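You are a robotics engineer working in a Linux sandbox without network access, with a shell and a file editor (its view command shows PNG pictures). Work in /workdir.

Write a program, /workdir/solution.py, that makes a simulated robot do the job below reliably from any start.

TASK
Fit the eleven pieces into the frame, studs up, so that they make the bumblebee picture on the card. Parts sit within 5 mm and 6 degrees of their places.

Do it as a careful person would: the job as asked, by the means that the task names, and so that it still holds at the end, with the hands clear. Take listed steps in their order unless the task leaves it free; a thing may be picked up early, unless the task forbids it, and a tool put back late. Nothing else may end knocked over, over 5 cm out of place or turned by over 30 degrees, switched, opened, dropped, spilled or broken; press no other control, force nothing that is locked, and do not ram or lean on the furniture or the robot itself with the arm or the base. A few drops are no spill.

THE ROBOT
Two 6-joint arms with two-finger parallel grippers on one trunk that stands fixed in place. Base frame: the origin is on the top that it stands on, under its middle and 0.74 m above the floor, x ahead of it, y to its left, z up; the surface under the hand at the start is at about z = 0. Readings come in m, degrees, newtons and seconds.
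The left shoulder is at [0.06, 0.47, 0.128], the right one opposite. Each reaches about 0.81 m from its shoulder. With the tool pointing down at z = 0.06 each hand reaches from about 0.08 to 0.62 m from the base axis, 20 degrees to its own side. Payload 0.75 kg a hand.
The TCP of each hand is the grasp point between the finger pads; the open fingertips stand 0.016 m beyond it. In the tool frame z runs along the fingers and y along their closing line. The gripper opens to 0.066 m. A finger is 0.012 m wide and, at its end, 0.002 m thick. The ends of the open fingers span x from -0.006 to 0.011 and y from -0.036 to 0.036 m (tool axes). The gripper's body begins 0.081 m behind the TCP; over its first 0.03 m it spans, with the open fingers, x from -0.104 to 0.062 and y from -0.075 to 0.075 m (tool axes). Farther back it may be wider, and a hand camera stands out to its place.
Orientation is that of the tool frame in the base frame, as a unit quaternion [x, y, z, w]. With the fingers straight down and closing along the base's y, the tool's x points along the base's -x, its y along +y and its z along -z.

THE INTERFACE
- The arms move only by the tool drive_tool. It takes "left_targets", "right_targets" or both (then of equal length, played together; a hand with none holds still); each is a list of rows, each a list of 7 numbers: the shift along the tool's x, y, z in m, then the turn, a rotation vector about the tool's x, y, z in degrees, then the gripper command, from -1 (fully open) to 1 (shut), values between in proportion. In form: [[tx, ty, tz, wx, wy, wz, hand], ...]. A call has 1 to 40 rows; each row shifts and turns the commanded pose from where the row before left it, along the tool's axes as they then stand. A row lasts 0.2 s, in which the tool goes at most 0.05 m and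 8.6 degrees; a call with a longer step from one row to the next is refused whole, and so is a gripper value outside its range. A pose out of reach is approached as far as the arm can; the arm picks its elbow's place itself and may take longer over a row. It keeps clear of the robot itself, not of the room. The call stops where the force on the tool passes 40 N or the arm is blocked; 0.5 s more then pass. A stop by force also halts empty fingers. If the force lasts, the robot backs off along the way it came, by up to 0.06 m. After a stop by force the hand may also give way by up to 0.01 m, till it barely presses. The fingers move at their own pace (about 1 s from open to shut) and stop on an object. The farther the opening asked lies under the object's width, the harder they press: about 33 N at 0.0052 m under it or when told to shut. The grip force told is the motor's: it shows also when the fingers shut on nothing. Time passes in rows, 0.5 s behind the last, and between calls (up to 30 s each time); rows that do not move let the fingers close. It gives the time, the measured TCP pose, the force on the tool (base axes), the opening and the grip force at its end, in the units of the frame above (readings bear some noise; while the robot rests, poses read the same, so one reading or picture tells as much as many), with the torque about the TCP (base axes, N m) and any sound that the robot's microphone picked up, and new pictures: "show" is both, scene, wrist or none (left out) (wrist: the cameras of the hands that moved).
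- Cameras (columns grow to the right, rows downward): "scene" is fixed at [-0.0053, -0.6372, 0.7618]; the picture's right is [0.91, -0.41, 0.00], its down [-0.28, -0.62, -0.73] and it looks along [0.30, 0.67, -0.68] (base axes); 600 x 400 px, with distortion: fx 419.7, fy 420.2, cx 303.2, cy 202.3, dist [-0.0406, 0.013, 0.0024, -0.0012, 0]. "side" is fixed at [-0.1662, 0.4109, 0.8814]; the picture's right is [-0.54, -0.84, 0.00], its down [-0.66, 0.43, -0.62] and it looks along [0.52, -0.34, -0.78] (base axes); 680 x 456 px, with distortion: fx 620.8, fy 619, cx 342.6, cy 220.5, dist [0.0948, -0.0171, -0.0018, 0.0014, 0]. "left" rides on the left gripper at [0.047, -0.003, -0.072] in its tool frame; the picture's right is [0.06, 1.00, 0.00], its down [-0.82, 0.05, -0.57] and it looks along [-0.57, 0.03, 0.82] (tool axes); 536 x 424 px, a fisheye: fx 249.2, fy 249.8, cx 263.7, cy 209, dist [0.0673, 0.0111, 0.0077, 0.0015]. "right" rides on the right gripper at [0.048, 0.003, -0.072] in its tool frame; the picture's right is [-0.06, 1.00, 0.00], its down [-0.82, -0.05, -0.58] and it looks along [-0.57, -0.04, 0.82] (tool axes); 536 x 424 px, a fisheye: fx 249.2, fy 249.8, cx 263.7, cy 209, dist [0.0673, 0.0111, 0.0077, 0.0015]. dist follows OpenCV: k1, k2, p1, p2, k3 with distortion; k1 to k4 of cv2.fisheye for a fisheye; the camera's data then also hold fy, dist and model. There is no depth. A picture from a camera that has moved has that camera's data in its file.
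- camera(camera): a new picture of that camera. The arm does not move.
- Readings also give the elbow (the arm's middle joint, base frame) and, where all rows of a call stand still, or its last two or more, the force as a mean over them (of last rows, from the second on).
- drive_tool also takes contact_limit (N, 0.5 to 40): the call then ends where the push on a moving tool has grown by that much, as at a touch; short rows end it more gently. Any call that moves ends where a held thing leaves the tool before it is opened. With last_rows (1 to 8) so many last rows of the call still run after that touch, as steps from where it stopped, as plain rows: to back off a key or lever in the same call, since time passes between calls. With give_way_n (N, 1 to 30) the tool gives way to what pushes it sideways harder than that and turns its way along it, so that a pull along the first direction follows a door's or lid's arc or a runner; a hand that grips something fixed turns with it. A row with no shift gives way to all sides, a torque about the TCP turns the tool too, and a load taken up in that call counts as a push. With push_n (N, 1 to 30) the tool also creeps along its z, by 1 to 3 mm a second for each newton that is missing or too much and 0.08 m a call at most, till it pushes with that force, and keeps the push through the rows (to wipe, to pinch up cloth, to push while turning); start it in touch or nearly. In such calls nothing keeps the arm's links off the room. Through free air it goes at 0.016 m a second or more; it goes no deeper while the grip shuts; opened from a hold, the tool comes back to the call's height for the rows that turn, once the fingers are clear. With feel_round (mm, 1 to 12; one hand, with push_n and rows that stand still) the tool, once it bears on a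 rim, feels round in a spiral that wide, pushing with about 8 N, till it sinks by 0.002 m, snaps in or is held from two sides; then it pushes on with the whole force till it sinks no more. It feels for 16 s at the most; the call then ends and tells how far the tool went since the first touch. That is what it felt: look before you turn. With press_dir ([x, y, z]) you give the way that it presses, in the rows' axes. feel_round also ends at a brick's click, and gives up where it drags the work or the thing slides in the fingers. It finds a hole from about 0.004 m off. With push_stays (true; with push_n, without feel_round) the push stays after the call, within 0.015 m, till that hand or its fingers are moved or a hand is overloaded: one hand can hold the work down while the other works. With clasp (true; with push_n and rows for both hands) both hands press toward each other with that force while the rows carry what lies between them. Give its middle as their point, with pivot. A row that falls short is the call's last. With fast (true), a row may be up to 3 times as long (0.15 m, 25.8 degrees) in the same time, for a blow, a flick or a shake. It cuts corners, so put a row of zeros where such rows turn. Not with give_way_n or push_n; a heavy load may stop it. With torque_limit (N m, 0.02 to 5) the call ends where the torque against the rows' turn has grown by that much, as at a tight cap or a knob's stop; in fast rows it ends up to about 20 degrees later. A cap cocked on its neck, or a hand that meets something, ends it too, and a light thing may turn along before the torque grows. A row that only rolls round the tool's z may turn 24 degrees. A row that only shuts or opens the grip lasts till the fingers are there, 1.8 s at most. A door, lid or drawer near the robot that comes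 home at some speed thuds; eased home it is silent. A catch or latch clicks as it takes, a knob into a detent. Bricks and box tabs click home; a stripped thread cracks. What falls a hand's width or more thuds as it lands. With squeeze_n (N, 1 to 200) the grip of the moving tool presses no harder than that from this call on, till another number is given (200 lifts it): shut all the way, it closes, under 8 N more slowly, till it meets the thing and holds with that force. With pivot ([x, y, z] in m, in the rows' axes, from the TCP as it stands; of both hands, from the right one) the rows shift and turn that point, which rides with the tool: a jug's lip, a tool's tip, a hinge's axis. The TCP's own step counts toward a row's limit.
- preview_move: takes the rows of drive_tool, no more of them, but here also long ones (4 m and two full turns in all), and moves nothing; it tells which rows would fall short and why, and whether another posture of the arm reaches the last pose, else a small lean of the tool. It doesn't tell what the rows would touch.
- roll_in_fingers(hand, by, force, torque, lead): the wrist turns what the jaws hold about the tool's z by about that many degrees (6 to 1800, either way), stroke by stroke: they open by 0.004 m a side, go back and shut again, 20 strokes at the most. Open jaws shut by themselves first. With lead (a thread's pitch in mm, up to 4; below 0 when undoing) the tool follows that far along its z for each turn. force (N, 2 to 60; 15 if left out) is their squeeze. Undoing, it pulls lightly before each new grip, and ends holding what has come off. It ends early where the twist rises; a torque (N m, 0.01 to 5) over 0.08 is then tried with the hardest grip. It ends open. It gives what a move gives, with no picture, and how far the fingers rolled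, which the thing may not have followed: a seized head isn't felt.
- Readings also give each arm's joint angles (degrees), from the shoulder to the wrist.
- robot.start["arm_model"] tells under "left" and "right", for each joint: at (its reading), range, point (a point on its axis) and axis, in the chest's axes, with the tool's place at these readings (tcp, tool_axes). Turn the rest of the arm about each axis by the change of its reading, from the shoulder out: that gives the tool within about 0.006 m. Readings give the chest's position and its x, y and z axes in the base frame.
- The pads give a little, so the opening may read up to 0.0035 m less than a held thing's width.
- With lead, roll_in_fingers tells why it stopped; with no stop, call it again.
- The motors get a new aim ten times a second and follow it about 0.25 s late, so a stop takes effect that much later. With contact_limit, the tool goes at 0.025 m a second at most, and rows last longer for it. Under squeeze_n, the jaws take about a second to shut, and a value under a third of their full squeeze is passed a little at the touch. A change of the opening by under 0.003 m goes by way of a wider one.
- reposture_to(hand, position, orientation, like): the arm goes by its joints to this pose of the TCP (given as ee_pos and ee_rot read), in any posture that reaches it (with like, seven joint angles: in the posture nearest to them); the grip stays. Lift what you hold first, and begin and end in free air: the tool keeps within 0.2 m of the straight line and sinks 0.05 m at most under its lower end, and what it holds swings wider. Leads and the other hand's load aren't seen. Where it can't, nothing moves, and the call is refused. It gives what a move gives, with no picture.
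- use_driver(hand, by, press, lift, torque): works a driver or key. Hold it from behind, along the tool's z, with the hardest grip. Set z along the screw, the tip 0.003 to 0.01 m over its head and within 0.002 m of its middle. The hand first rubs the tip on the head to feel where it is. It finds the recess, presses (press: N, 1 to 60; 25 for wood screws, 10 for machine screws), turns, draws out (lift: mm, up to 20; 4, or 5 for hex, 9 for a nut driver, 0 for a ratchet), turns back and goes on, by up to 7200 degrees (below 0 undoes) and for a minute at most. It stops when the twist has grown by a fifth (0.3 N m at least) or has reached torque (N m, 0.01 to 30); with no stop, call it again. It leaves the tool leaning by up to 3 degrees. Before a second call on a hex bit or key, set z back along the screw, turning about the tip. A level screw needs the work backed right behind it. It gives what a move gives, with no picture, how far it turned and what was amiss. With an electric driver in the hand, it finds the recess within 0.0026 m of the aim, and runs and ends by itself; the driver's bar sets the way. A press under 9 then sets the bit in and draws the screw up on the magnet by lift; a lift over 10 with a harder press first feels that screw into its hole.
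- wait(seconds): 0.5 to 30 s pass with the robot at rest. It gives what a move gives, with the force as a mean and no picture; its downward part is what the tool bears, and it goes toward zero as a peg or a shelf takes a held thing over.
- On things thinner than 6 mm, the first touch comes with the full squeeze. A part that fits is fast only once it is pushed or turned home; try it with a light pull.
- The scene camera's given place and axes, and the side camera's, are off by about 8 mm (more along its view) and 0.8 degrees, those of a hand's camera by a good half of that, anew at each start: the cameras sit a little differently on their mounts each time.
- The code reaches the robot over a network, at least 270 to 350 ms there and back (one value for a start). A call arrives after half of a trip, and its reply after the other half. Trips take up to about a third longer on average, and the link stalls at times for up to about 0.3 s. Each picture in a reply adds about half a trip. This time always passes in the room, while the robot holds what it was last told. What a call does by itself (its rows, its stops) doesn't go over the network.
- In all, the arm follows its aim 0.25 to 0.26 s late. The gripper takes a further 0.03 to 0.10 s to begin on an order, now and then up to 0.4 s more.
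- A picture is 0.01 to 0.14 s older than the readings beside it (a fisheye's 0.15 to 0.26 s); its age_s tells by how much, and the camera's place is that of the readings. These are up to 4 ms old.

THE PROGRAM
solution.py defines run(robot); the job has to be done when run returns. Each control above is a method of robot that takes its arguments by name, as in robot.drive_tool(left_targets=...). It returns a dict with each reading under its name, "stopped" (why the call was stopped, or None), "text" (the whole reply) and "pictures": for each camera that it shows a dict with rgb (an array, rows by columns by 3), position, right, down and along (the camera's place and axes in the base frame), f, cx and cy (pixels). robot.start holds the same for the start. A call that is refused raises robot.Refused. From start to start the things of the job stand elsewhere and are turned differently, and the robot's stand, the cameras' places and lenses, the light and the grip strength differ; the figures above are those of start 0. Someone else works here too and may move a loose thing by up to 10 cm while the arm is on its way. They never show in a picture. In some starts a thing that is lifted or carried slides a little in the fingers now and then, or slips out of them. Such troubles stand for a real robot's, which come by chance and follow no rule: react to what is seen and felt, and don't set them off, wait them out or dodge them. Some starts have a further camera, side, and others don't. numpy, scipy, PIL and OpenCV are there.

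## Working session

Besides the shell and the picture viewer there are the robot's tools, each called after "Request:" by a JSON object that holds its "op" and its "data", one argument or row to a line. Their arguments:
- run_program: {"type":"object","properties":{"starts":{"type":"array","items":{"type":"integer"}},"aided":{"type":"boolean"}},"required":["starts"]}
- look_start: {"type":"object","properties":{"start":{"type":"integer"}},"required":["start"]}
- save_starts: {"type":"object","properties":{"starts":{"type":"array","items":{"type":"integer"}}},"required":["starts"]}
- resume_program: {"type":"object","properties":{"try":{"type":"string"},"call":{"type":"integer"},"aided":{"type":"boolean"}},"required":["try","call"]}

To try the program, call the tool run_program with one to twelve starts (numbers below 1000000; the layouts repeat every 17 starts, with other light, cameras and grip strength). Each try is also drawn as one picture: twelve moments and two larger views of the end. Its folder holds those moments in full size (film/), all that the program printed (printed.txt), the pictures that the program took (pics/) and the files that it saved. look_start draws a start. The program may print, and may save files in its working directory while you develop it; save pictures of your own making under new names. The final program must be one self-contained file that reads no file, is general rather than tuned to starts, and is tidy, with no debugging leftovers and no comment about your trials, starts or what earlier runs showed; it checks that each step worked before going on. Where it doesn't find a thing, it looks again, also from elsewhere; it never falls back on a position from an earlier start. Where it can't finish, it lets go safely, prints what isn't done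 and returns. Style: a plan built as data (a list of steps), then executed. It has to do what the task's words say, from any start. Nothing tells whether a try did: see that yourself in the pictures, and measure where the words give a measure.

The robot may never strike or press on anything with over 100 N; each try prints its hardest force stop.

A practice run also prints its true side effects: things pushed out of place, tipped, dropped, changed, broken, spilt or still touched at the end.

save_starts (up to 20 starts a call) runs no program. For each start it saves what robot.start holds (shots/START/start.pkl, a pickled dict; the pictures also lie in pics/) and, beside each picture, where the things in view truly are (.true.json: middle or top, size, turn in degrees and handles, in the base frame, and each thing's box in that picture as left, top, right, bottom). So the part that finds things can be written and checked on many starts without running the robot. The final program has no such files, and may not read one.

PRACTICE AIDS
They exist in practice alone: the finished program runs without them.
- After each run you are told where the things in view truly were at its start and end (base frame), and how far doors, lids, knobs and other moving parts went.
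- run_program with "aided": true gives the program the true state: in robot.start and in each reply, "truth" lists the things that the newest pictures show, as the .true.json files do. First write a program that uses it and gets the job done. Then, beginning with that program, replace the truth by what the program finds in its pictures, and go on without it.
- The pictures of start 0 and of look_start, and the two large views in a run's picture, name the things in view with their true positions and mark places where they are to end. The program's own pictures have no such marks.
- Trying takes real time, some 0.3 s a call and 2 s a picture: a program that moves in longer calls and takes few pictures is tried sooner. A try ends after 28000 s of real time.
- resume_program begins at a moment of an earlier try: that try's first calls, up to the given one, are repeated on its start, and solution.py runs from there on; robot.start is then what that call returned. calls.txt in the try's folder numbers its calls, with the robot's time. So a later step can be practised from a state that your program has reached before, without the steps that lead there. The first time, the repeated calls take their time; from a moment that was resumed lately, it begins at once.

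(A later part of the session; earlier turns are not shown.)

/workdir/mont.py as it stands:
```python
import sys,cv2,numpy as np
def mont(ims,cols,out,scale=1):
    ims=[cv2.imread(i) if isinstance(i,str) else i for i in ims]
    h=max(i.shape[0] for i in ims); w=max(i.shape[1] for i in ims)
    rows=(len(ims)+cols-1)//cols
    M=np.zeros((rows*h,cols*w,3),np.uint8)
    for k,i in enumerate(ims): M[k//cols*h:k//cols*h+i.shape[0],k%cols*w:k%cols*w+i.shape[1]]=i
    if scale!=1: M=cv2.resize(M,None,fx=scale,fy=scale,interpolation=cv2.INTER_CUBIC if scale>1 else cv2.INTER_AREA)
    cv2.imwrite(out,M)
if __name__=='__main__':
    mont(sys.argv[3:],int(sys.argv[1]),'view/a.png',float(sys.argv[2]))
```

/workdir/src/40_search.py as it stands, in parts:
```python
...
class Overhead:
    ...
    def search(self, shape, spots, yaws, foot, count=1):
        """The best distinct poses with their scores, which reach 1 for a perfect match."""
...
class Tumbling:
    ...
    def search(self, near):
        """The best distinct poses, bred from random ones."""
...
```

```bash
cd /workdir && grep -nE "FAULTS|TROUBLE|PLAN|RIGHT|FALLEN|MISSING|TUMBLE|NUDGE|NOGRIP|SHOVE|INSPECT|END" runs/015_start207/trace.txt | cut -c1-260 | head -120
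```

```text
1:   0.0 FAULTS {'T': ('tumble', 1.0, 67, 90, 97), 'G': ('route', 0.79), 'C': ('at', 2.0, -22.0, 60, -3), 'P': ('shove', -70, 32)}
2:  28.3 PLAN N left w23 at [  0. -12.] tilt -20 lean 0 cost 0.0 open 41 card 78 from [255. 258.   9. -47.   0.] home
23:  86.2 PLAN P left w47 at [0. 0.] tilt 10 lean 0 cost 0.0 open 65 card 92 from [349. 315.  10.  98.   0.] [150. -60.   0. -30.   0.]
37: 132.5 PLAN P right w47 at [0. 0.] tilt 10 lean 0 cost 0.0 open 65 card 34 from [152. -62.   0. -30.   0.] home
45: 165.0 SHOVE ('shove', -70, 32)
46: 169.7   look#25 r C!15/15 S!7/7 P107/109 M!15/15 N!1/14 hand moved [-0.8  1.9  0.7]  off [-0.6  0.2 65.2  0.4  1.2 -0.2] true [-35. -70.  64.   0.] held [ 0.3 -0.   0.5 -0.3 -0.4 -0.3] MISSING F 2.7s
47: 169.7 TROUBLE the frame does not show
54: 202.1   look#27 r F191/191 C150/155 S37/37 P115/115 N!143/143 hand moved [-0.3 -0.6 -1.6]  FALLEN P at [ 301. -120.   30.] slant 19 true [ 299. -120.   31.] tilt 19 3.9s
55: 202.1 PLAN P right w47 at [0. 0.] tilt -0 lean 0 cost 0.0 open 65 card 154 from [ 301. -117.   23.   28.   19.] home
56: 206.6   look#28 r F228/230 S86/92 P132/132 T55/68 N136/138 hand moved [-0.8 -0.2 -0.5]  FALLEN P at [ 301. -120.   30.] slant 19 true [ 299. -120.   31.] tilt 19 2.6s
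58: 212.7   look#29 r F184/190 S67/76 P144/145 T28/37 N85/86 hand moved [-0.4 -0.   0.1]  FALLEN P at [ 301. -120.   30.] slant 19 true [ 299. -120.   31.] tilt 19 3.4s
79: 252.6 PLAN O right w47 at [0. 0.] tilt 20 lean 0 cost 0.0 open 65 card 65 from [ 534. -305.    0. -149.    0.] home
98: 304.7 PLAN B left w47 at [-12.   0.] tilt 10 lean 0 cost 0.0 open 65 card 113 from [420. 442.  -1.  21.   0.] home
117: 362.7 PLAN M left w47 at [-12.   0.] tilt -0 lean 0 cost 0.0 open 65 card 129 from [375. 163.  11. -94.   0.] home
136: 413.5 PLAN T right w23 at [0. 0.] tilt 30 lean 0 cost 0.0 open 41 card 56 from [ 166. -223.    0.   91.    0.] home
144: 451.3 TUMBLE T 37 [362.  55.  88. -49.  48.]
145: 454.4 TROUBLE staged drop
147: 463.8   look#62 l F276/289 H67/73 S108/108 P78/79 T72/80 O129/132 M39/39 B83/83 N33/33 hand moved [-0.2  0.7  0.1]  off [-18.1 -11.1  28.8  81.   54.3  49.9] true [-10. -13.  17.  67.] FALLEN T at [341.  65.  46.] slant 93 true [340.  64.  47.] tilt 90 5.
148: 463.8 RIGHT T left w18 open 36 at [-13.   5.   9.] hand slant 14 lean -3 z 52 from [344.  72.  47. -23.  93.] | rest [331. 145.  24.   3.  40.] hand slant 50 lean 50 z 36 0.7s
149: 472.8   look#63 l F140/150 H106/108 P110/112 T55/85 O117/122 M41/41 B105/106 N118/118 hand moved [ 0.5 -1.5  0.2]  off [-19.3 -10.3  27.9  81.2  53.4  50.7] true [-10. -13.  17.  67.] FALLEN T at [342.  66.  45.] slant 93 true [340.  64.  47.] tilt 90 3.0
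151: 478.9   look#64 l F94/111 H35/35 P70/70 T56/86 O133/138 M43/44 B93/94 N110/110 hand moved [ 0.8 -0.5  0.1]  off [-19.  -10.2  27.8  80.6  53.   51. ] true [-10. -13.  17.  67.] FALLEN T at [342.  65.  46.] slant 92 true [340.  64.  47.] tilt 90 3.9s
156: 494.6 TROUBLE the left arm did not get there: stopped in row 13 (left hand): the held thing left the tool; the commanded pose is now the measured one
158: 499.5   look#66 l F202/203 H118/123 S137/137 P84/84 T115/121 O119/120 M59/59 B65/65 N42/42 hand moved [-0.1  0.8 -0.4]  off [-27.8  -0.8  27.5  53.   83.   56.9] true [-18.   1.  -1.  97.] FALLEN T at [355.  74.  45.] slant 93 true [354.  72.  44.] tilt 9
159: 499.5 RIGHT T left w18 open 36 at [-19.   7.   9.] hand slant 25 lean 3 z 58 from [354.  82.  46.   6.  93.] | rest [358. 173.  33. -54.  35.] hand slant 55 lean -55 z 50 0.9s
160: 506.1   look#67 l F178/194 H91/93 P83/83 T67/80 O117/119 M69/70 B84/84 N26/26 hand moved [-0.2  0.2 -0.4]  off [-26.9  -1.2  26.6  51.9  83.   58.5] true [-18.   1.  -1.  97.] FALLEN T at [355.  73.  44.] slant 92 true [354.  72.  44.] tilt 92 4.0s
162: 510.9   look#68 l F103/126 H26/26 P53/55 T43/49 O99/100 M78/79 B111/113 N!18/18 hand moved [ 0.1 -0.5 -0.4]  off [-26.4  -1.1  26.   52.3  82.8  58.6] true [-18.   1.  -1.  97.] FALLEN T at [355.  72.  44.] slant 92 true [354.  72.  44.] tilt 92 4.5s
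172: 541.5   look#71 l F138/167 O43/48 M63/66 B74/80 hand moved [ 0.1  0.5 -0.3]  MISSING T true [347. 171.  21.] tilt 90 glimpse [334. 294.  77.] 6.3s
173: 546.5   look#72 l F188/195 H104/105 S116/116 T70/84 M69/70 B!14/14 hand moved [ 1.8 -0.1  2.8]  FALLEN T at [350. 171.  20.] slant 104 true [347. 171.  21.] tilt 90 6.9s
174: 546.5 RIGHT T left w18 open 36 at [-13.   5.   9.] hand slant 24 lean 14 z 24 from [356. 174.  22. -63. 104.] | rest [356. 176.  24. -57.  40.] hand slant 50 lean -50 z 36 0.2s
175: 551.2   look#73 l F148/153 H127/131 S!15/16 T40/45 M!1/1 hand moved [ 0.9 -1.2 -0.1]  FALLEN T at [349. 171.  20.] slant 103 true [347. 171.  21.] tilt 90 4.8s
177: 555.5   look#74 l F135/146 H114/118 T63/77 O!12/12 M!11/11 hand moved [ 0.   0.1 -0.5]  FALLEN T at [349. 172.  21.] slant 96 true [347. 171.  21.] tilt 90 3.2s
187: 580.4   look#77 l F166/167 H!9/9 T124/137 M!16/16 B!5/5 hand moved [ 0.1  1.4 -0.1]  FALLEN T at [346. 172.  21.] slant 91 true [343. 171.  21.] tilt 90 5.0s
188: 580.4 RIGHT T left w18 open 36 at [-13.   5.   9.] hand slant 15 lean 1 z 26 from [353. 175.  21. -62.  91.] | rest [356. 176.  24. -57.  40.] hand slant 50 lean -50 z 36 0.3s
189: 585.2   look#78 l F157/165 H134/134 S31/34 T63/82 O!14/14 M!4/4 hand moved [ 0.7 -3.1  1.8]  FALLEN T at [346. 171.  20.] slant 90 true [343. 171.  21.] tilt 90 5.2s
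191: 589.7   look#79 l F138/146 H64/69 T70/91 O!12/12 M!9/9 hand moved [-0.1 -0.1 -0.7]  FALLEN T at [345. 171.  20.] slant 89 true [343. 171.  21.] tilt 90 4.1s
201: 616.0   look#82 l F177/177 T129/140 M22/22 B!7/7 hand moved [ 0.4  1.1 -0.5]  FALLEN T at [345. 171.  21.] slant 90 true [343. 170.  21.] tilt 90 5.4s
202: 616.0 RIGHT T left w18 open 36 at [-13.   5.   9.] hand slant 15 lean 0 z 26 from [352. 175.  21. -61.  90.] | rest [356. 176.  24. -57.  40.] hand slant 50 lean -50 z 36 0.3s
203: 621.0   look#83 l F156/165 H134/136 S33/37 T63/83 O!13/13 M!7/7 hand moved [ 1.3 -3.7  1.2]  FALLEN T at [346. 171.  20.] slant 90 true [343. 170.  21.] tilt 90 4.2s
205: 625.5   look#84 l F139/146 H66/71 T68/89 O!12/12 M!10/10 hand moved [-0.7 -0.5 -0.6]  FALLEN T at [345. 171.  20.] slant 89 true [343. 170.  21.] tilt 90 2.6s
215: 648.5   look#87 l F176/176 T130/141 M!17/19 B!5/5 hand moved [ 0.5  1.7 -0.9]  FALLEN T at [346. 171.  21.] slant 91 true [344. 170.  21.] tilt 90 5.1s
216: 648.5 RIGHT T left w18 open 36 at [-13.   5.   9.] hand slant 15 lean 1 z 27 from [353. 175.  21. -61.  91.] | rest [356. 176.  24. -57.  40.] hand slant 50 lean -50 z 36 0.3s
217: 653.6   look#88 l F155/164 H133/134 S33/37 T65/87 O!12/12 M!4/4 hand moved [ 0.9 -3.4  1.1]  FALLEN T at [347. 170.  20.] slant 91 true [344. 170.  21.] tilt 90 3.1s
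219: 658.1   look#89 l F138/146 H69/74 T70/88 O!11/11 M!8/8 hand moved [-0.4 -0.5 -0.5]  FALLEN T at [346. 170.  20.] slant 89 true [344. 170.  21.] tilt 90 2.9s
229: 682.7   look#92 l F182/183 H!3/3 T126/138 M!19/19 B!11/11 hand moved [ 0.8  1.7 -0.8]  FALLEN T at [345. 170.  21.] slant 90 true [343. 169.  21.] tilt 90 4.4s
230: 682.7 RIGHT T left w18 open 36 at [-13.   5.   9.] hand slant 15 lean 0 z 26 from [352. 174.  21. -61.  90.] | rest [356. 176.  24. -57.  40.] hand slant 50 lean -50 z 36 0.4s
231: 688.0   look#93 l F158/165 H135/136 S33/37 T67/83 O!12/12 M!8/8 hand moved [ 1.3 -3.4  1.5]  FALLEN T at [345. 170.  20.] slant 90 true [343. 169.  21.] tilt 90 2.9s
233: 692.5   look#94 l F139/147 H81/89 T71/96 O!13/13 M!12/12 hand moved [-0.5 -0.3 -0.8]  FALLEN T at [345. 170.  20.] slant 89 true [343. 169.  21.] tilt 90 3.3s
243: 717.6   look#97 l F173/173 T127/139 M!14/17 B!6/6 hand moved [ 0.4  1.3 -1. ]  FALLEN T at [346. 171.  21.] slant 91 true [344. 170.  21.] tilt 90 4.9s
244: 717.6 RIGHT T left w18 open 36 at [-13.   5.   9.] hand slant 15 lean 1 z 27 from [353. 175.  21. -62.  91.] | rest [356. 176.  24. -57.  40.] hand slant 50 lean -50 z 36 0.3s
245: 723.7   look#98 l F156/163 H137/137 S29/33 T63/87 O!17/17 M!8/8 hand moved [ 0.9 -3.5  1.3]  FALLEN T at [347. 170.  20.] slant 91 true [344. 170.  21.] tilt 90 4.3s
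247: 728.2   look#99 l F138/145 H68/74 T71/92 O!12/12 M!9/9 hand moved [-0.4 -0.4 -0.6]  FALLEN T at [346. 171.  20.] slant 89 true [344. 170.  21.] tilt 90 6.4s
257: 753.1   look#102 l F174/175 T121/132 O!3/3 M!11/11 B!2/2 hand moved [ 0.3  1.2 -0.6]  FALLEN T at [345. 170.  21.] slant 91 true [342. 169.  21.] tilt 90 5.9s
258: 753.1 RIGHT T left w18 open 36 at [-13.   5.   9.] hand slant 15 lean 1 z 26 from [352. 174.  21. -61.  91.] | rest [356. 176.  24. -57.  40.] hand slant 50 lean -50 z 36 0.3s
259: 758.5   look#103 l F155/164 H132/134 S38/41 T64/83 O!10/10 M!6/6 hand moved [ 0.4 -3.5  1.4]  FALLEN T at [345. 170.  20.] slant 90 true [342. 169.  21.] tilt 90 3.6s
261: 763.0   look#104 l F139/147 H89/95 T71/92 O!12/12 M!10/10 hand moved [-0.1 -0.1 -0.8]  FALLEN T at [345. 170.  20.] slant 89 true [342. 169.  21.] tilt 90 3.6s
271: 789.9   look#107 l F185/186 H!5/5 T128/138 M20/22 B!11/11 hand moved [ 0.6  1.3 -0.2]  FALLEN T at [346. 169.  21.] slant 90 true [344. 168.  21.] tilt 90 5.7s
272: 789.9 RIGHT T left w18 open 36 at [-13.   5.   9.] hand slant 15 lean 0 z 26 from [353. 173.  21. -61.  90.] | rest [356. 176.  24. -57.  40.] hand slant 50 lean -50 z 36 0.4s
273: 795.0   look#108 l F159/167 H133/135 S42/48 T61/83 O!10/10 M!5/5 hand moved [ 0.9 -3.5  0.7]  FALLEN T at [347. 169.  20.] slant 91 true [344. 168.  21.] tilt 90 3.0s
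275: 799.6   look#109 l F140/147 H90/96 T70/89 O!12/12 M!9/9 hand moved [-0.3 -0.3 -0.6]  FALLEN T at [346. 169.  20.] slant 89 true [344. 168.  21.] tilt 90 4.4s
285: 824.0   look#112 l F182/183 H!2/2 T127/138 O!1/1 M24/24 B!5/5 hand moved [ 0.6  1.4 -0.6]  FALLEN T at [346. 172.  21.] slant 91 true [344. 171.  21.] tilt 90 5.5s
286: 824.0 RIGHT T left w18 open 36 at [-13.   5.   9.] hand slant 15 lean 1 z 27 from [353. 175.  21. -62.  91.] | rest [356. 176.  24. -57.  40.] hand slant 50 lean -50 z 36 0.4s
287: 829.2   look#113 l F156/166 H135/135 S30/34 T66/83 O!12/12 M!2/2 hand moved [ 1.  -3.2  1.2]  FALLEN T at [347. 171.  20.] slant 90 true [344. 171.  21.] tilt 90 3.2s
289: 833.8   look#114 l F138/146 H65/72 T68/88 O!12/12 M!8/8 hand moved [-0.6 -0.3 -0.5]  FALLEN T at [346. 171.  20.] slant 89 true [344. 171.  21.] tilt 90 3.7s
299: 860.5   look#117 l F183/184 H!2/2 T129/140 O!3/3 M25/25 B!6/6 hand moved [ 0.5  1.4 -0.5]  FALLEN T at [345. 171.  21.] slant 90 true [343. 170.  21.] tilt 90 5.2s
300: 860.5 PLAN G right w47 at [24. 12.] tilt 20 lean 0 cost 0.0 open 65 card 31 from [ 281. -324.   10.  -74.    0.] home
308: 901.7 TROUBLE staged drop
310: 907.5   look#121 r F232/233 H95/100 S108/110 P100/100 O122/127 M66/66 B140/144 N59/60 hand moved [ 1.2 -0.4  4.3]  MISSING G true [ 367. -116.   33.] tilt 23 glimpse [ 378. -128.   59.] 5.8s
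311: 912.2   look#122 r F188/189 C121/122 S95/100 G165/168 P65/66 O!7/7 B57/57 N98/100 hand moved [-1.2 -1.3 -1.4]  FALLEN G at [ 368. -116.   34.] slant 24 true [ 367. -116.   33.] tilt 23 4.1s
312: 912.2 PLAN G right w47 at [24. 12.] tilt -10 lean 0 cost 0.0 open 65 card 92 from [ 368. -113.   27.  -60.   24.] home
313: 916.7   look#123 r F163/166 C88/90 S!10/12 G146/164 P69/69 O91/99 M52/53 B111/116 N80/80 hand moved [-1.2  0.7 -0.1]  FALLEN G at [ 368. -116.   34.] slant 23 true [ 367. -116.   33.] tilt 23 3.1s
315: 921.1   look#124 r F128/135 C78/82 G141/160 P!18/21 O52/65 B68/73 N68/69 hand moved [ 0.2 -0.2  0.1]  FALLEN G at [ 368. -117.   33.] slant 23 true [ 367. -116.   33.] tilt 23 3.4s
331: 966.0 PLAN L right w23 at [ 0. 24.] tilt -0 lean 0 cost 0.5 open 41 card 25 from [  91. -304.    1.  -98.    0.] home
355:1025.4 PLAN S left w47 at [0. 0.] tilt 30 lean 0 cost 0.0 open 65 card 120 from [230.  20.  10. 148.   0.] home
376:1091.1 PLAN C right w47 at [-12. -12.] tilt 30 lean 0 cost 0.0 open 65 card 154 from [ 386. -226.   10. -169.    0.] home
384:1139.9 TROUBLE the right arm did not get there: stopped in row 17 (right hand): the held thing left the tool; the commanded pose is now the measured one
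387:1143.6 PLAN C right w47 at [-12. -12.] tilt 30 lean 0 cost 0.2 open 65 card 98 from [ 403. -156.   10.  114.    0.] home
399:1186.1 TROUBLE staged drop
401:1196.1   look#156 l F202/227 H61/63 C129/132 S60/60 L63/64 G69/70 P!3/3 T!9/9 O98/100 M71/71 B137/137 N59/59 hand moved [ 1.6  1.2 -0.8]  off [  6.6  -4.8  11.   -6.3 -25.4  29. ] true [ 4. -4. -7. 32.] FALLEN C at [399.  51.  36.] slant 26 true [397.  50.
402:1196.1 PLAN C left w47 at [-12. -12.] tilt 10 lean 0 cost 0.0 open 65 card 129 from [399.  47.  29. -58.  26.] home
403:1204.2   look#157 l F165/171 C135/138 S80/81 L52/52 G66/67 P72/72 T63/78 O103/106 M98/98 B96/97 N101/101 hand moved [-0.2 -2.9  0.1]  off [  7.   -4.7  10.5  -6.8 -25.7  29. ] true [ 4. -4. -7. 32.] FALLEN C at [399.  50.  36.] slant 26 true [397.  50.  36
405:1208.8   look#158 l F112/121 C139/141 S77/78 L!7/7 G48/48 P55/55 O85/87 M97/99 B36/37 N80/80 hand moved [ 0.4  0.1 -0.3]  off [  7.   -4.7  10.3  -6.6 -25.3  28.9] true [ 4. -4. -7. 32.] FALLEN C at [399.  50.  36.] slant 26 true [397.  50.  36.] tilt 26 2
421:1246.7 PLAN H left w23 at [-12.   0.] tilt 10 lean 0 cost 0.0 open 41 card 102 from [454. 212.  10. -89.   0.] home
439:1292.2 INSPECT
442:1301.0 RIGHT T left w18 open 36 at [-13.   5.   9.] hand slant 16 lean -5 z 26 from [352. 174.  20. -60.  85.] | rest [356. 176.  24. -57.  40.] hand slant 50 lean -50 z 36 0.4s
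443:1303.9   look#173 l F87/90 H41/42 C70/71 S26/26 L25/27 G43/46 T65/100 O!8/8 M!9/10 hand moved [ 1.3 -1.5  0.5]  FALLEN T at [345. 170.  20.] slant 85 true [343. 170.  21.] tilt 90 2.2s
445:1308.5   look#174 l F59/101 H!17/17 C43/49 T67/84 O!9/10 M!10/10 hand moved [-0.5  0.3 -0.3]  FALLEN T at [345. 171.  20.] slant 88 true [343. 170.  21.] tilt 90 2.0s
455:1332.2   look#177 l F125/132 H55/61 C64/66 S26/26 G!9/9 M26/26 B!9/9 hand moved [ 0.3  2.1 -1. ]  MISSING T true [343. 170.  21.] tilt 90 glimpse [379. 285.  77.] 4.0s
456:1337.4   look#178 l F124/129 H63/65 C81/84 S58/58 L28/32 G40/40 T82/92 M51/51 B!9/9 hand moved [ 1.  -2.8  2.7]  FALLEN T at [345. 169.  20.] slant 77 true [343. 170.  21.] tilt 90 4.5s
457:1337.4 RIGHT T left w18 open 36 at [-13.   5.   9.] hand slant 22 lean -13 z 25 from [351. 173.  19. -60.  77.] | rest [356. 176.  24. -57.  40.] hand slant 50 lean -50 z 36 0.4s
458:1342.7   look#179 l F56/83 H32/33 C60/64 S24/25 L27/30 G45/49 T51/70 O!10/11 M22/25 B!5/5 hand moved [-1.7 -0.9 -0.5]  FALLEN T at [344. 170.  20.] slant 80 true [343. 170.  21.] tilt 90 2.3s
460:1348.8   look#180 l F58/100 H!15/16 C40/46 T60/89 O!13/13 M!8/8 hand moved [ 0.1  0.2 -0.7]  FALLEN T at [344. 171.  20.] slant 83 true [343. 170.  21.] tilt 90 2.2s
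470:1374.3   look#183 l F117/125 H56/60 C63/66 S25/25 G22/27 O!7/7 M30/32 B!4/4 hand moved [0.1 2.6 0.6]  MISSING T true [342. 171.  21.] tilt 90 glimpse [374. 289.  74.] 4.1s
471:1379.8   look#184 l F122/128 H66/67 C88/91 S57/57 L33/36 G43/46 T69/82 M46/46 B!7/7 hand moved [ 0.7 -2.2  2.3]  FALLEN T at [346. 171.  20.] slant 102 true [342. 171.  21.] tilt 90 4.6s
472:1379.8 RIGHT T left w18 open 36 at [-13.   5.   9.] hand slant 24 lean 12 z 23 from [352. 175.  21. -59. 102.] | rest [356. 176.  24. -57.  40.] hand slant 50 lean -50 z 36 0.3s
473:1384.9   look#185 l F47/62 H40/41 C48/49 S!12/12 G!17/19 T35/38 hand moved [ 0.1 -1.1 -0.5]  FALLEN T at [344. 171.  20.] slant 100 true [342. 171.  21.] tilt 90 2.3s
475:1389.1   look#186 l F47/91 H41/42 C56/63 T64/73 O!0/1 M!9/9 hand moved [ 0.  -0.   0.1]  FALLEN T at [345. 172.  21.] slant 94 true [342. 171.  21.] tilt 90 2.1s
485:1417.8   look#189 l F124/129 H57/60 C57/59 S22/23 G!8/8 T124/138 M!15/15 B!10/10 hand moved [ 0.1  1.7 -0.5]  FALLEN T at [345. 171.  21.] slant 91 true [341. 170.  21.] tilt 90 4.2s
486:1417.8 RIGHT T left w18 open 36 at [-13.   5.   9.] hand slant 15 lean 1 z 26 from [352. 175.  21. -61.  91.] | rest [356. 176.  24. -57.  40.] hand slant 50 lean -50 z 36 0.4s
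487:1423.3   look#190 l F67/85 H45/45 C75/76 S25/25 L27/28 G46/48 T68/78 O!3/3 M!9/9 hand moved [ 0.8 -2.3  1.4]  FALLEN T at [345. 170.  20.] slant 90 true [341. 170.  21.] tilt 90 2.6s
489:1427.9   look#191 l F60/99 H22/22 C48/54 T72/88 O!10/11 M!13/13 hand moved [-0.5 -0.1 -0.2]  FALLEN T at [345. 171.  20.] slant 89 true [341. 170.  21.] tilt 90 2.3s
499:1451.7   look#194 l F124/132 H60/63 C66/69 S26/26 G!17/17 T123/136 M23/25 B!7/7 hand moved [ 0.   1.3 -0.1]  FALLEN T at [346. 171.  21.] slant 90 true [342. 170.  21.] tilt 90 4.5s
500:1458.8 END H[ 0.5 -1.7  0.1  0.2] C[ 0.3 -1.3  0.2 -0.4] S[-0.7 -1.7  0.4  0.1] L[ 0.4 -1.6 -0.1 -0.7] G[-0.  -1.2  0.4 -0.4] P[-0.2 -1.4 -0.   0. ] O[-0.5  0.1  0.  -0.3] M[ 1.1  3.   0.  -1. ] B[ 0.9  1.   0.1 -0.6] N[ 0.4 -0.7  0.  -0. ]
```

```bash
cd /workdir && sed -n 188,216p runs/015_start207/trace.txt | cut -c1-250; python mont.py 3 0.8 runs/015_start207/ov/0{78,79,80,81,82}.jpg; cat src/50_arm.py
```

```text
 580.4 RIGHT T left w18 open 36 at [-13.   5.   9.] hand slant 15 lean 1 z 26 from [353. 175.  21. -62.  91.] | rest [356. 176.  24. -57.  40.] hand slant 50 lean -50 z 36 0.3s
 585.2   look#78 l F157/165 H134/134 S31/34 T63/82 O!14/14 M!4/4 hand moved [ 0.7 -3.1  1.8]  FALLEN T at [346. 171.  20.] slant 90 true [343. 171.  21.] tilt 90 5.2s
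 589.7     reach z40: 1 steps, miss [-0.5  0.4 -0.8  0.3  0.4  0.2]
 589.7   look#79 l F138/146 H64/69 T70/91 O!12/12 M!9/9 hand moved [-0.1 -0.1 -0.7]  FALLEN T at [345. 171.  20.] slant 89 true [343. 171.  21.] tilt 90 4.1s
 595.9     reach z26: 3 steps, miss [-0.1 -0.3 -0.4  0.8  0.8 -0. ]
 597.1     grip 0 -> 16.7 33.5
 599.8     reach z45: 1 steps, miss [-0.9  0.4 -1.   0.1  0.1 -0.2]
 600.8   look#80 l F96/99 H99/102 S29/34 T57/72 M!1/1 hand moved [-0.1 -0.1  0.4]  held [0.2 0.1 1.1 0.7 1.  0. ] 3.7s
 603.9   look#81 l F95/100 H!2/2 S104/108 P!12/13 T59/75 O!11/11 hand moved [-1.3  1.9 -0.2]  4.6s
 608.8     reach z34: 1 steps, miss [-1.2  0.4 -1.2  0.1 -0.  -0.2]
 610.7     reach z25: 1 steps, miss [ 0.7  0.7  0.1  0.2 -0.2  0. ]
 611.9     grip 26 -> 25.8 0.1
 614.9     reach z56: 1 steps, miss [ 1.2  1.2  0.   0.  -0.1  0.3]
 616.0   look#82 l F177/177 T129/140 M22/22 B!7/7 hand moved [ 0.4  1.1 -0.5]  FALLEN T at [345. 171.  21.] slant 90 true [343. 170.  21.] tilt 90 5.4s
 616.0 RIGHT T left w18 open 36 at [-13.   5.   9.] hand slant 15 lean 0 z 26 from [352. 175.  21. -61.  90.] | rest [356. 176.  24. -57.  40.] hand slant 50 lean -50 z 36 0.3s
 621.0   look#83 l F156/165 H134/136 S33/37 T63/83 O!13/13 M!7/7 hand moved [ 1.3 -3.7  1.2]  FALLEN T at [346. 171.  20.] slant 90 true [343. 170.  21.] tilt 90 4.2s
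 625.5     reach z40: 1 steps, miss [-0.6 -0.   0.   0.3  0.   0.1]
 625.5   look#84 l F139/146 H66/71 T68/89 O!12/12 M!10/10 hand moved [-0.7 -0.5 -0.6]  FALLEN T at [345. 171.  20.] slant 89 true [343. 170.  21.] tilt 90 2.6s
 628.4     reach z25: 1 steps, miss [-0.2  0.  -0.7  0.8  0.9  0.1]
 629.6     grip 0 -> 16.9 33.1
 632.3     reach z45: 1 steps, miss [-0.6 -0.6 -0.1  0.1  0.1 -0.2]
 633.3   look#85 l F97/101 H105/106 S49/54 T58/73 M!1/3 hand moved [-0.2 -0.1  0.7]  held [-0.4  0.1  0.8  1.1  0.7 -0.7] 2.8s
 636.4   look#86 l F97/100 H!1/1 S104/108 P!11/12 T58/75 O!8/9 hand moved [-0.8  1.4  0.4]  2.7s
 641.4     reach z34: 1 steps, miss [-0.3  0.3 -1.1 -0.   0.   0.1]
 643.2     reach z25: 1 steps, miss [ 1.9  0.1  0.4  0.2 -0.5  0.3]
 644.5     grip 26 -> 26.2 0.0
 647.5     reach z56: 1 steps, miss [-0.1  1.3  0.5  0.2 -0.  -0.1]
 648.5   look#87 l F176/176 T130/141 M!17/19 B!5/5 hand moved [ 0.5  1.7 -0.9]  FALLEN T at [346. 171.  21.] slant 91 true [344. 170.  21.] tilt 90 5.1s
 648.5 RIGHT T left w18 open 36 at [-13.   5.   9.] hand slant 15 lean 1 z 27 from [353. 175.  21. -61.  91.] | rest [356. 176.  24. -57.  40.] hand slant 50 lean -50 z 36 0.3s
# ---------------------------------------------------------------- the arms

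# Each joint: its axis, and where it sits in the link before it.
JOINTS = [(Z, (0, 0, 0)), (Y, (0, 0, 0)), (Y, (59.55, 0, 300)), (Z, (0, 0, 300)), (Y, (0, 0, 0)), (Z, (0, 0, 0))]
UPPER_ARM, UPPER_BEND, FOREARM = np.hypot(59.55, 300), np.arctan2(59.55, 300), 300.0
TIP = pose((3, 0, 16.5))            # the middle of the fingertips, from the TCP; all hand poses mean this point
HAND = pose((0, 0, 199.7)) @ TIP    # the same from the wrist
DOWN = about(Y, np.pi)
WIDEST = 66.0
JOINT_RANGE = np.array([[-172, -100, 28, -170, 8, -172], [172, 69, 175, 170, 124, 172]]) * DEG
JOINT_SCATTER = np.array([0.1, 0.11, 0.14, 0.14, 0.17, 0.17]) * DEG     # of the place where a moved joint sticks


class Trouble(Exception):
    """A step did not work."""


class Chain:
    """The geometry of one arm."""

    def __init__(self, shoulder):
        self.shoulder = pose(shoulder)

    def frames(self, joints):
        frames = [self.shoulder]
        for (axis, shift), angle in zip(JOINTS, np.moveaxis(joints, -1, 0)):
            frames.append(frames[-1] @ pose(shift, np.multiply.outer(angle, axis)))
        return frames[1:] + [frames[-1] @ HAND]

    def forward(self, joints):
        return self.frames(joints)[-1]

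    def slopes(self, joints, place=None):
        """How each joint shifts and turns a pose that rides with the hand, in that pose's axes."""
        *links, tip = self.frames(joints)
        links = inverse(tip if place is None else place) @ np.array(links)
        axes = np.einsum("nij,nj->ni", links[:, :3, :3], [axis for axis, _ in JOINTS])
        return np.c_[np.cross(links[:, :3, 3], axes), axes].T

    def stretch(self, tips):
        return norm((tips @ inverse(HAND) - self.shoulder)[..., :3, 3])

    def solve(self, tips):
        wrist = inverse(self.shoulder) @ tips @ inverse(HAND)
        x, y, z = np.moveaxis(wrist[..., :3, 3], -1, 0)
        cosine = np.clip((x * x + y * y + z * z - UPPER_ARM ** 2 - FOREARM ** 2) / (2 * UPPER_ARM * FOREARM), -1, 1)
        bend, waist = np.arccos(cosine), np.arctan2(y, x)
        lean = np.arctan2(np.hypot(x, y), z) - np.arctan2(FOREARM * np.sin(bend), UPPER_ARM + FOREARM * cosine)
        rest = about(Y, -lean - bend) @ about(Z, -waist) @ wrist
        return np.stack([waist, lean - UPPER_BEND, bend + UPPER_BEND, np.arctan2(rest[..., 1, 2], rest[..., 0, 2]),
                         np.arccos(np.clip(rest[..., 2, 2], -1, 1)), np.arctan2(rest[..., 2, 1], -rest[..., 2, 0])], -1)

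    def to_polar(self, tip):
        """Bearing, radius and height from the shoulder, then the hand's tilt (two angles) and its spin."""
        x, y, z = (tip - self.shoulder)[:3, 3]
        local = about(Z, -np.arctan2(y, x)) @ tip
        axis = np.cross(-Z, local[:3, 2])
        tilt = axis * np.arccos(np.clip(-local[2, 2], -1, 1)) / (norm(axis) + 1e-12)
        return np.array([np.arctan2(y, x), np.hypot(x, y), z, *tilt[:2], heading(DOWN @ pose(turn=-tilt) @ local)])

    def from_polar(self, polar):
        bearing, radius, height, a, b, spin = np.moveaxis(polar, -1, 0)
        leaning = pose(np.stack([radius, 0 * radius, height], -1), np.stack([a, b, 0 * a], -1))
        return self.shoulder @ about(Z, bearing) @ leaning @ DOWN @ about(Z, spin)


class Friction:
    """Learns how far each joint rests from its command: the middle and the half width of its dead band."""

    def __init__(self):
        self.learnt = np.zeros((6, 2))
        self.covariance = np.tile(np.diag([0.14 * DEG, 0.05 * DEG]) ** 2, (6, 1, 1))

    def lag(self, joints, directions):
        lever = (UPPER_ARM * np.sin(joints[1] + UPPER_BEND) + FOREARM * np.sin(joints[1] + joints[2])) / 400
        usual = [[0.05, 1.06 * lever - 0.18, 0.55, 0, 0, 0], [0.21, 0.1 + 0.62 * lever, 0.42, 0.17, 0.17, 0.17]]
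        middle, half = np.array(usual) * DEG + self.learnt.T
        return middle - directions * half

    def forget(self, change):
        self.covariance[:, 0, 0] += min(1, norm(change)) * (0.07 * DEG) ** 2

    def learn(self, joints, directions, lags):
        surprise = np.clip(lags - self.lag(joints, directions), -0.6 * DEG, 0.6 * DEG)
        for j in np.flatnonzero(directions):
            effect = np.array([1, -directions[j]])
            shared = self.covariance[j] @ effect
            gain = shared / (effect @ shared + JOINT_SCATTER[j] ** 2)
            self.learnt[j] += gain * surprise[j]
            self.covariance[j] += np.eye(2) * (0.015 * DEG) ** 2 - np.outer(gain, shared)


class Arm(Chain):
    def __init__(self, robot, side):
        start = robot.start
        point = np.array(start["arm_model"][side]["point"][1]) @ np.array(start["chest axes"])
        super().__init__((point + start["chest position"]) * 1000)
        self.robot, self.side, self.friction = robot, side, Friction()
        self.signs = np.array([-1, 1, 1, -1, 1, -1] if side == "left" else [1] * 6)
        self.error = np.zeros(6)       # true joint angles less the read ones
        self.hand = Body(None)
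        self.take_reading(start)
        lens = start["pictures"][side]
        turn = Rotation.from_matrix(np.transpose([lens["right"], lens["down"], lens["along"]])).as_rotvec()
        self.camera = Body(None, inverse(self.tip()) @ pose(np.array(lens["position"]) * 1000, turn), parent=self.hand)
        slopes = self.slopes(self.read)[:3] / 7
        self.covariance, self.last_seen = np.linalg.inv(np.eye(6) / (3 * DEG) ** 2 + slopes.T @ slopes), self.read
        self.command, self.opening = self.read, WIDEST

    def take_reading(self, reply):
        rough = np.array(reply[f"{self.side}_joint angles"])[[0, 1, 3, 4, 5, 6]] * self.signs * DEG
        turn = Rotation.from_quat(reply[f"{self.side}_ee_rot"]).as_rotvec()
        miss = between(self.forward(rough), pose(np.array(reply[f"{self.side}_ee_pos"]) * 1000, turn) @ TIP)
        trust = np.repeat([1 / 0.1, 1 / (0.05 * DEG)], 3)
        slopes = np.vstack([self.slopes(rough) * trust[:, None], np.eye(6) / (0.04 * DEG)])
        self.read = rough + np.linalg.lstsq(slopes, np.r_[miss * trust, np.zeros(6)], rcond=None)[0]
        self.width = reply[f"{self.side}_grip_width"] * 1000
        self.hand.place = self.tip()

    def tip(self):
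        return self.forward(self.read + self.error)

    def holds(self):
        return self.opening == 0 and self.width > 10

    def call(self, control, **arguments):
        try:
            return control(**arguments)
        except self.robot.Refused as refusal:
            raise Trouble(f"a call for the {self.side} arm was refused: {refusal}") from refusal

    def photograph(self):
        return Picture(self.call(self.robot.camera, camera=self.side)["pictures"][self.side], self.read, self.width)

    def expect(self, joints):
        """Puts the hand where these readings place it, in more doubt the farther it went since it last saw."""
        slopes = self.slopes(joints + self.error)
        gone = np.clip(norm(joints - self.last_seen), 0.01, 1)
        self.hand.place = self.forward(joints + self.error)
        self.hand.doubt = slopes @ self.covariance @ slopes.T + gone * np.diag(doubt(2, 1.5, 0.5, 0.4) ** 2)

    def correct(self, joints):
        """Takes over where a picture has shown the hand to be."""
        self.error = wrap(self.solve(self.hand.place) - joints)
        back = np.linalg.inv(self.slopes(joints + self.error))
        self.covariance, self.last_seen = back @ self.hand.covariance @ back.T, joints

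    def take_command(self):
        """Gives the motors an aim of known place, since rows count from the aim and not from the reading."""
        self.command, command = self.read, self.read - self.friction.lag(self.read, 0)
        tcp = self.forward(command) @ inverse(TIP)
        self.take_reading(self.call(
            self.robot.reposture_to, hand=self.side, like=np.insert(command * self.signs / DEG, 2, 0).tolist(),
            position=(tcp[:3, 3] / 1000).tolist(), orientation=Rotation.from_matrix(tcp[:3, :3]).as_quat().tolist()))
        self.command = command

    def drive(self, commands):
        """Leads the motors' aim through these joint angles, one row each unless a step is too long for that."""
        path, held = [self.command], self.holds()
        for command in np.clip(commands, *JOINT_RANGE):
            step = np.abs(between(*self.forward(np.array([path[-1], command])) @ inverse(TIP)))
            count = int(max(norm(step[:3]) / 42, norm(step[3:]) / (7.5 * DEG))) + 1
            path += list(np.linspace(path[-1], command, count + 1)[1:])
        tcps = self.forward(np.array(path)) @ inverse(TIP)
        rows = between(tcps[:-1], tcps[1:]) * np.repeat([0.001, 1 / DEG], 3)
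        rows = np.c_[rows, np.full(len(rows), 1 - 2 * self.opening / WIDEST)]
        for part in np.array_split(np.arange(len(rows)), (len(rows) + 39) // 40):
            reply = self.call(self.robot.drive_tool, **{f"{self.side}_targets": rows[part].tolist()})
            self.take_reading(reply)
            self.command = path[part[-1] + 1]
            if reply["stopped"] or np.abs(self.read - self.command).max() > 6 * DEG:
                self.take_command()
                raise Trouble(f"the {self.side} arm did not get there: {reply['stopped']}")
            if held and not self.holds():
                raise Trouble(f"the {self.side} hand is empty")

    def grip(self, opening):
        self.opening = float(np.clip(opening, 0, WIDEST))
        self.drive([self.command])

    def follow(self, tips):
        """Travels through a row of poses, to within the dead bands."""
        before = self.read
        goals = self.solve(tips) - self.error
        self.drive([goal - self.friction.lag(goal, 0) for goal in goals])
        self.friction.forget(self.read - before)

    def shift_joints(self, change, pace=8.0):
        """Takes up the slack of the joints that are to move, then moves them together, slowing toward the end."""
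        before, directions = self.read, np.sign(change)
        length = norm(between(self.forward(before), self.forward(before + change))[:3])
        shares = 1 - np.linspace(1, 0, int(2 * length / pace) + 3) ** 1.6
        goals = before + np.r_[shares, 1][:, None] * change
        self.drive([goal - self.friction.lag(goal, directions) for goal in goals])
        self.friction.forget(change)
        return directions

    def reach(self, goal, tolerances, rider=np.eye(4), tries=4):
        """Brings the fingertips, or a pose that rides with them, to the goal. Tolerances: sideways, height,
        tilt and yaw. Only those joints move that are worth the scatter they bring."""
        joints = self.solve(goal @ inverse(rider))
        if np.any(np.clip(joints - self.error, *JOINT_RANGE) != joints - self.error):
            raise Trouble(f"the {self.side} arm cannot reach that far")
        slopes = self.slopes(joints, pose(goal[:3, 3])) / np.repeat(tolerances, [2, 1, 2, 1])[:, None]
        scatter = (norm(slopes.T) * JOINT_SCATTER) ** 2
        for _ in range(tries):
            miss = slopes @ (joints - self.error - self.read)
            if np.abs(miss).max() < 1:
                break
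            options = []
            for chosen in map(np.flatnonzero, itertools.product((0, 1), repeat=6)):
                change = np.zeros(6)
                change[chosen] = np.linalg.lstsq(slopes[:, chosen], miss, rcond=None)[0]
                options.append((norm(miss - slopes @ change) ** 2 + scatter[chosen].sum(), change))
            change = min(options, key=lambda option: option[0])[1]
            if not change.any():
                break
            directions = self.shift_joints(change)
            self.friction.learn(self.read, directions, self.read - self.command)
```

View /workdir/view/a.png

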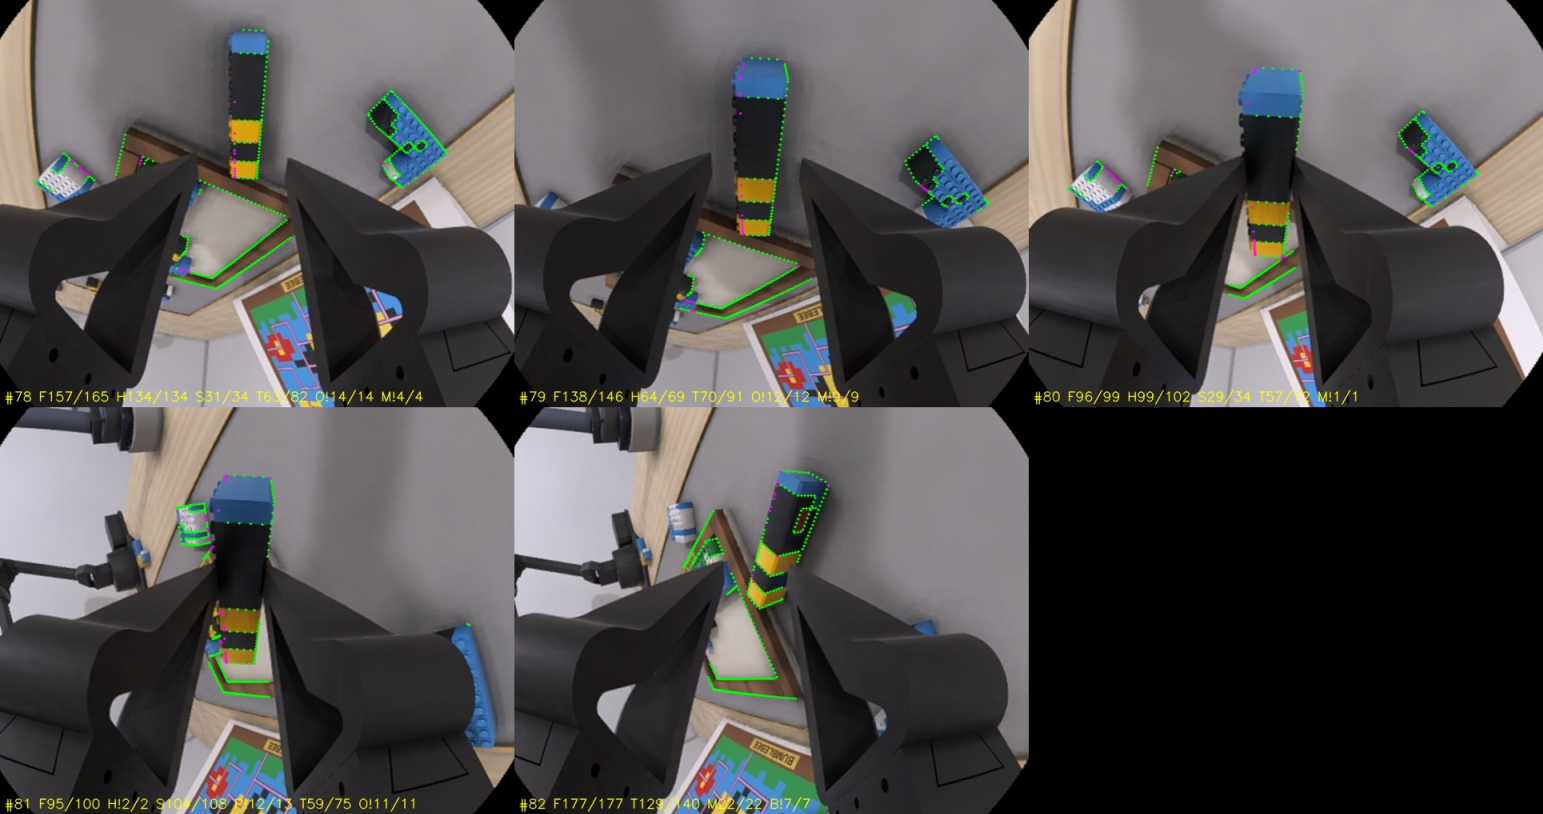

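```bash
cd /workdir && cat > t31.py <<'E'
import glob,re
for f in sorted(glob.glob('runs/01[25]_*/trace.txt')):
    L=open(f).read().split('\n'); last=None
    for i,l in enumerate(L):
        if ' RIGHT ' in l:
            k=l.split()[2] if l.split()[1]=='RIGHT' else l.split()[1]
            out=''
            for m in L[i+1:]:
                if 'TROUBLE' in m: out+=' T:'+m.split('TROUBLE')[1][:30]
                if ' RIGHT ' in m or 'PLAN' in m or 'NUDGE' in m or 'END' in m:
                    s=re.search(r'from (\[[^\]]*\])',m); out+=' -> '+m.split()[1]+' '+(s.group(1) if s else ''); break
            s=re.sub(r'\s+',' ',l[7:])[6:-5]
            if s[:40]!=last: print(f[5:-10][:3]+f[14:-10],s,out)
            last=s[:40]
E
python t31.py | cut -c1-230
```

```text
01240 N left w23 open 41 at [24. 17. 11.] hand slant 27 lean -15 z 50 from [367. 138. 38. 59. 82.] | rest [420. 150. 13. 0. 10.] hand slant 50 lean -0 z 27  -> PLAN [420. 148.  10.  -1.   0.]
01241 S right w47 open 65 at [15. 0. 5.] hand slant 42 lean -10 z 35 from [320. 34. 39. -61. 170.] | rest [ 330. -126. 32. -90. 90.] hand slant 45 lean 0 z 48  -> RIGHT [ 334. -112.   59.  175.  105.]
01241 S right w47 open 65 at [ -0. -16. 8.] hand slant 23 lean 16 z 73 from [ 334. -112. 59. 175. 105.] | rest [ 330. -146. 22. 0. 35.] hand slant 55 lean 0 z 38  T: the square piece does not sho -> RIGHT [ 335. -127.   39.  169. 
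01241 S left w47 open 65 at [15. -0. 11.] hand slant 45 lean -2 z 53 from [ 335. -127. 39. 169. 90.] | rest [ 300. -150. 9. 90. 0.] hand slant 45 lean 0 z 20  -> NUDGE 
01241 C right w47 open 65 at [ -0. -25. 6.] hand slant 32 lean -3 z 19 from [ 231. -175. 26. 3. 177.] | rest [ 239. -180. 44. -90. 80.] hand slant 70 lean 0 z 70  -> RIGHT [ 242. -180.   46.  -91.   91.]
01241 C right w47 open 65 at [ -0. -13. 10.] hand slant 61 lean 1 z 59 from [ 242. -180. 46. -91. 91.] | rest [ 240. -180. 9. 0. 0.] hand slant 30 lean 0 z 19  -> PLAN [ 240. -178.   10.    0.    0.]
01242 G right w23 open 41 at [-25. -12. 6.] hand slant 31 lean -3 z 22 from [ 256. -134. 28. -152. 177.] | rest [ 254. -123. 54. 120. 70.] hand slant 80 lean 0 z 79  -> PLAN [ 269. -147.   10.  127.    0.]
01244 O left w23 open 41 at [25. 12. 6.] hand slant 30 lean -1 z 25 from [297. 105. 31. 30. 179.] | rest [300. 211. 44. 90. 80.] hand slant 70 lean -0 z 70  T: the short stepped piece does  -> RIGHT [297. 103.  33.  31. 179.]
01244 O left w23 open 41 at [-25. -12. 6.] hand slant 30 lean -1 z 27 from [297. 103. 33. 31. 179.] | rest [300. 211. 44. -90. 80.] hand slant 70 lean 0 z 70  -> RIGHT [252. 206.  33.   2.  96.]
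01244 O left w47 open 65 at [12. 15. 11.] hand slant 51 lean -0 z 47 from [252. 206. 33. 2. 96.] | rest [300. 240. 13. -90. 10.] hand slant 35 lean 0 z 27  -> PLAN [300. 239.   9. -91.   0.]
015201 O left w47 open 65 at [-12. -12. 9.] hand slant 28 lean 25 z 39 from [403. 6. 32. -67. 37.] | rest [270. 0. 9. 180. 0.] hand slant 15 lean 0 z 18  -> PLAN [ 270.   -1.   10. -180.    0.]
015201 H left w23 open 41 at [-12. -25. 6.] hand slant 30 lean -0 z 18 from [400. 192. 24. 88. 180.] | rest [415. 195. 44. -60. 80.] hand slant 70 lean 0 z 70  -> RIGHT [419. 197.  47. -60.  90.]
015201 H left w23 open 41 at [-12. -15. 11.] hand slant 45 lean -0 z 62 from [419. 197. 47. -60. 90.] | rest [ 420. 209. 15. -180. 10.] hand slant 35 lean -0 z 29  -> PLAN [420. 209.   9. 180.   0.]
015203 P right w23 open 41 at [12. 0. 9.] hand slant 48 lean -10 z 49 from [450. -36. 35. 5. 34.] | rest [ 360. -180. 9. 0. 0.] hand slant 15 lean 0 z 18  -> PLAN [ 361. -179.    9.    0.    0.]
015205 B left w23 open 41 at [-12. 12. 9.] hand slant 31 lean -13 z 32 from [306. 30. 27. -30. 31.] | rest [180. 30. 9. 90. 0.] hand slant 0 lean 0 z 18  -> PLAN [181.  30.  10.  90.   0.]
015206 O right w47 open 65 at [-0. 0. 9.] hand slant 34 lean -20 z 39 from [342. 38. 31. 100. 34.] | rest [180. 0. 9. 30. 0.] hand slant 0 lean 0 z 18  -> PLAN [181.   1.  10.  30.   0.]
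015206 T right w23 open 41 at [39. -0. 5.] hand slant 34 lean -3 z 46 from [304. -67. 43. -80. 168.] | rest [ 282. -140. 48. -30. 55.] hand slant 80 lean -0 z 83  -> PLAN [ 299. -149.    9.  -30.    0.]
015207 T left w18 open 36 at [-13. 5. 9.] hand slant 14 lean -3 z 52 from [344. 72. 47. -23. 93.] | rest [331. 145. 24. 3. 40.] hand slant 50 lean 50 z 36  T: the left arm did not get ther -> RIGHT [354.  82.  46.   6.  93.]
015207 T left w18 open 36 at [-19. 7. 9.] hand slant 25 lean 3 z 58 from [354. 82. 46. 6. 93.] | rest [358. 173. 33. -54. 35.] hand slant 55 lean -55 z 50  -> RIGHT [356. 174.  22. -63. 104.]
015207 T left w18 open 36 at [-13. 5. 9.] hand slant 24 lean 14 z 24 from [356. 174. 22. -63. 104.] | rest [356. 176. 24. -57. 40.] hand slant 50 lean -50 z 36  -> RIGHT [353. 175.  21. -62.  91.]
015209 H left w23 open 41 at [-12. -0. 9.] hand slant 30 lean 0 z 35 from [230. 82. 27. -15. 30.] | rest [240. 120. 9. 90. 0.] hand slant 0 lean 0 z 18  -> PLAN [240. 119.   9.  90.   0.]
015210 O right w47 open 65 at [-12. -12. 9.] hand slant 40 lean -2 z 22 from [ 360. -162. 23. -11. 40.] | rest [ 360. -180. 9. 0. 0.] hand slant 0 lean 0 z 18  -> PLAN [ 391. -142.    9.  -91.    1.]
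```

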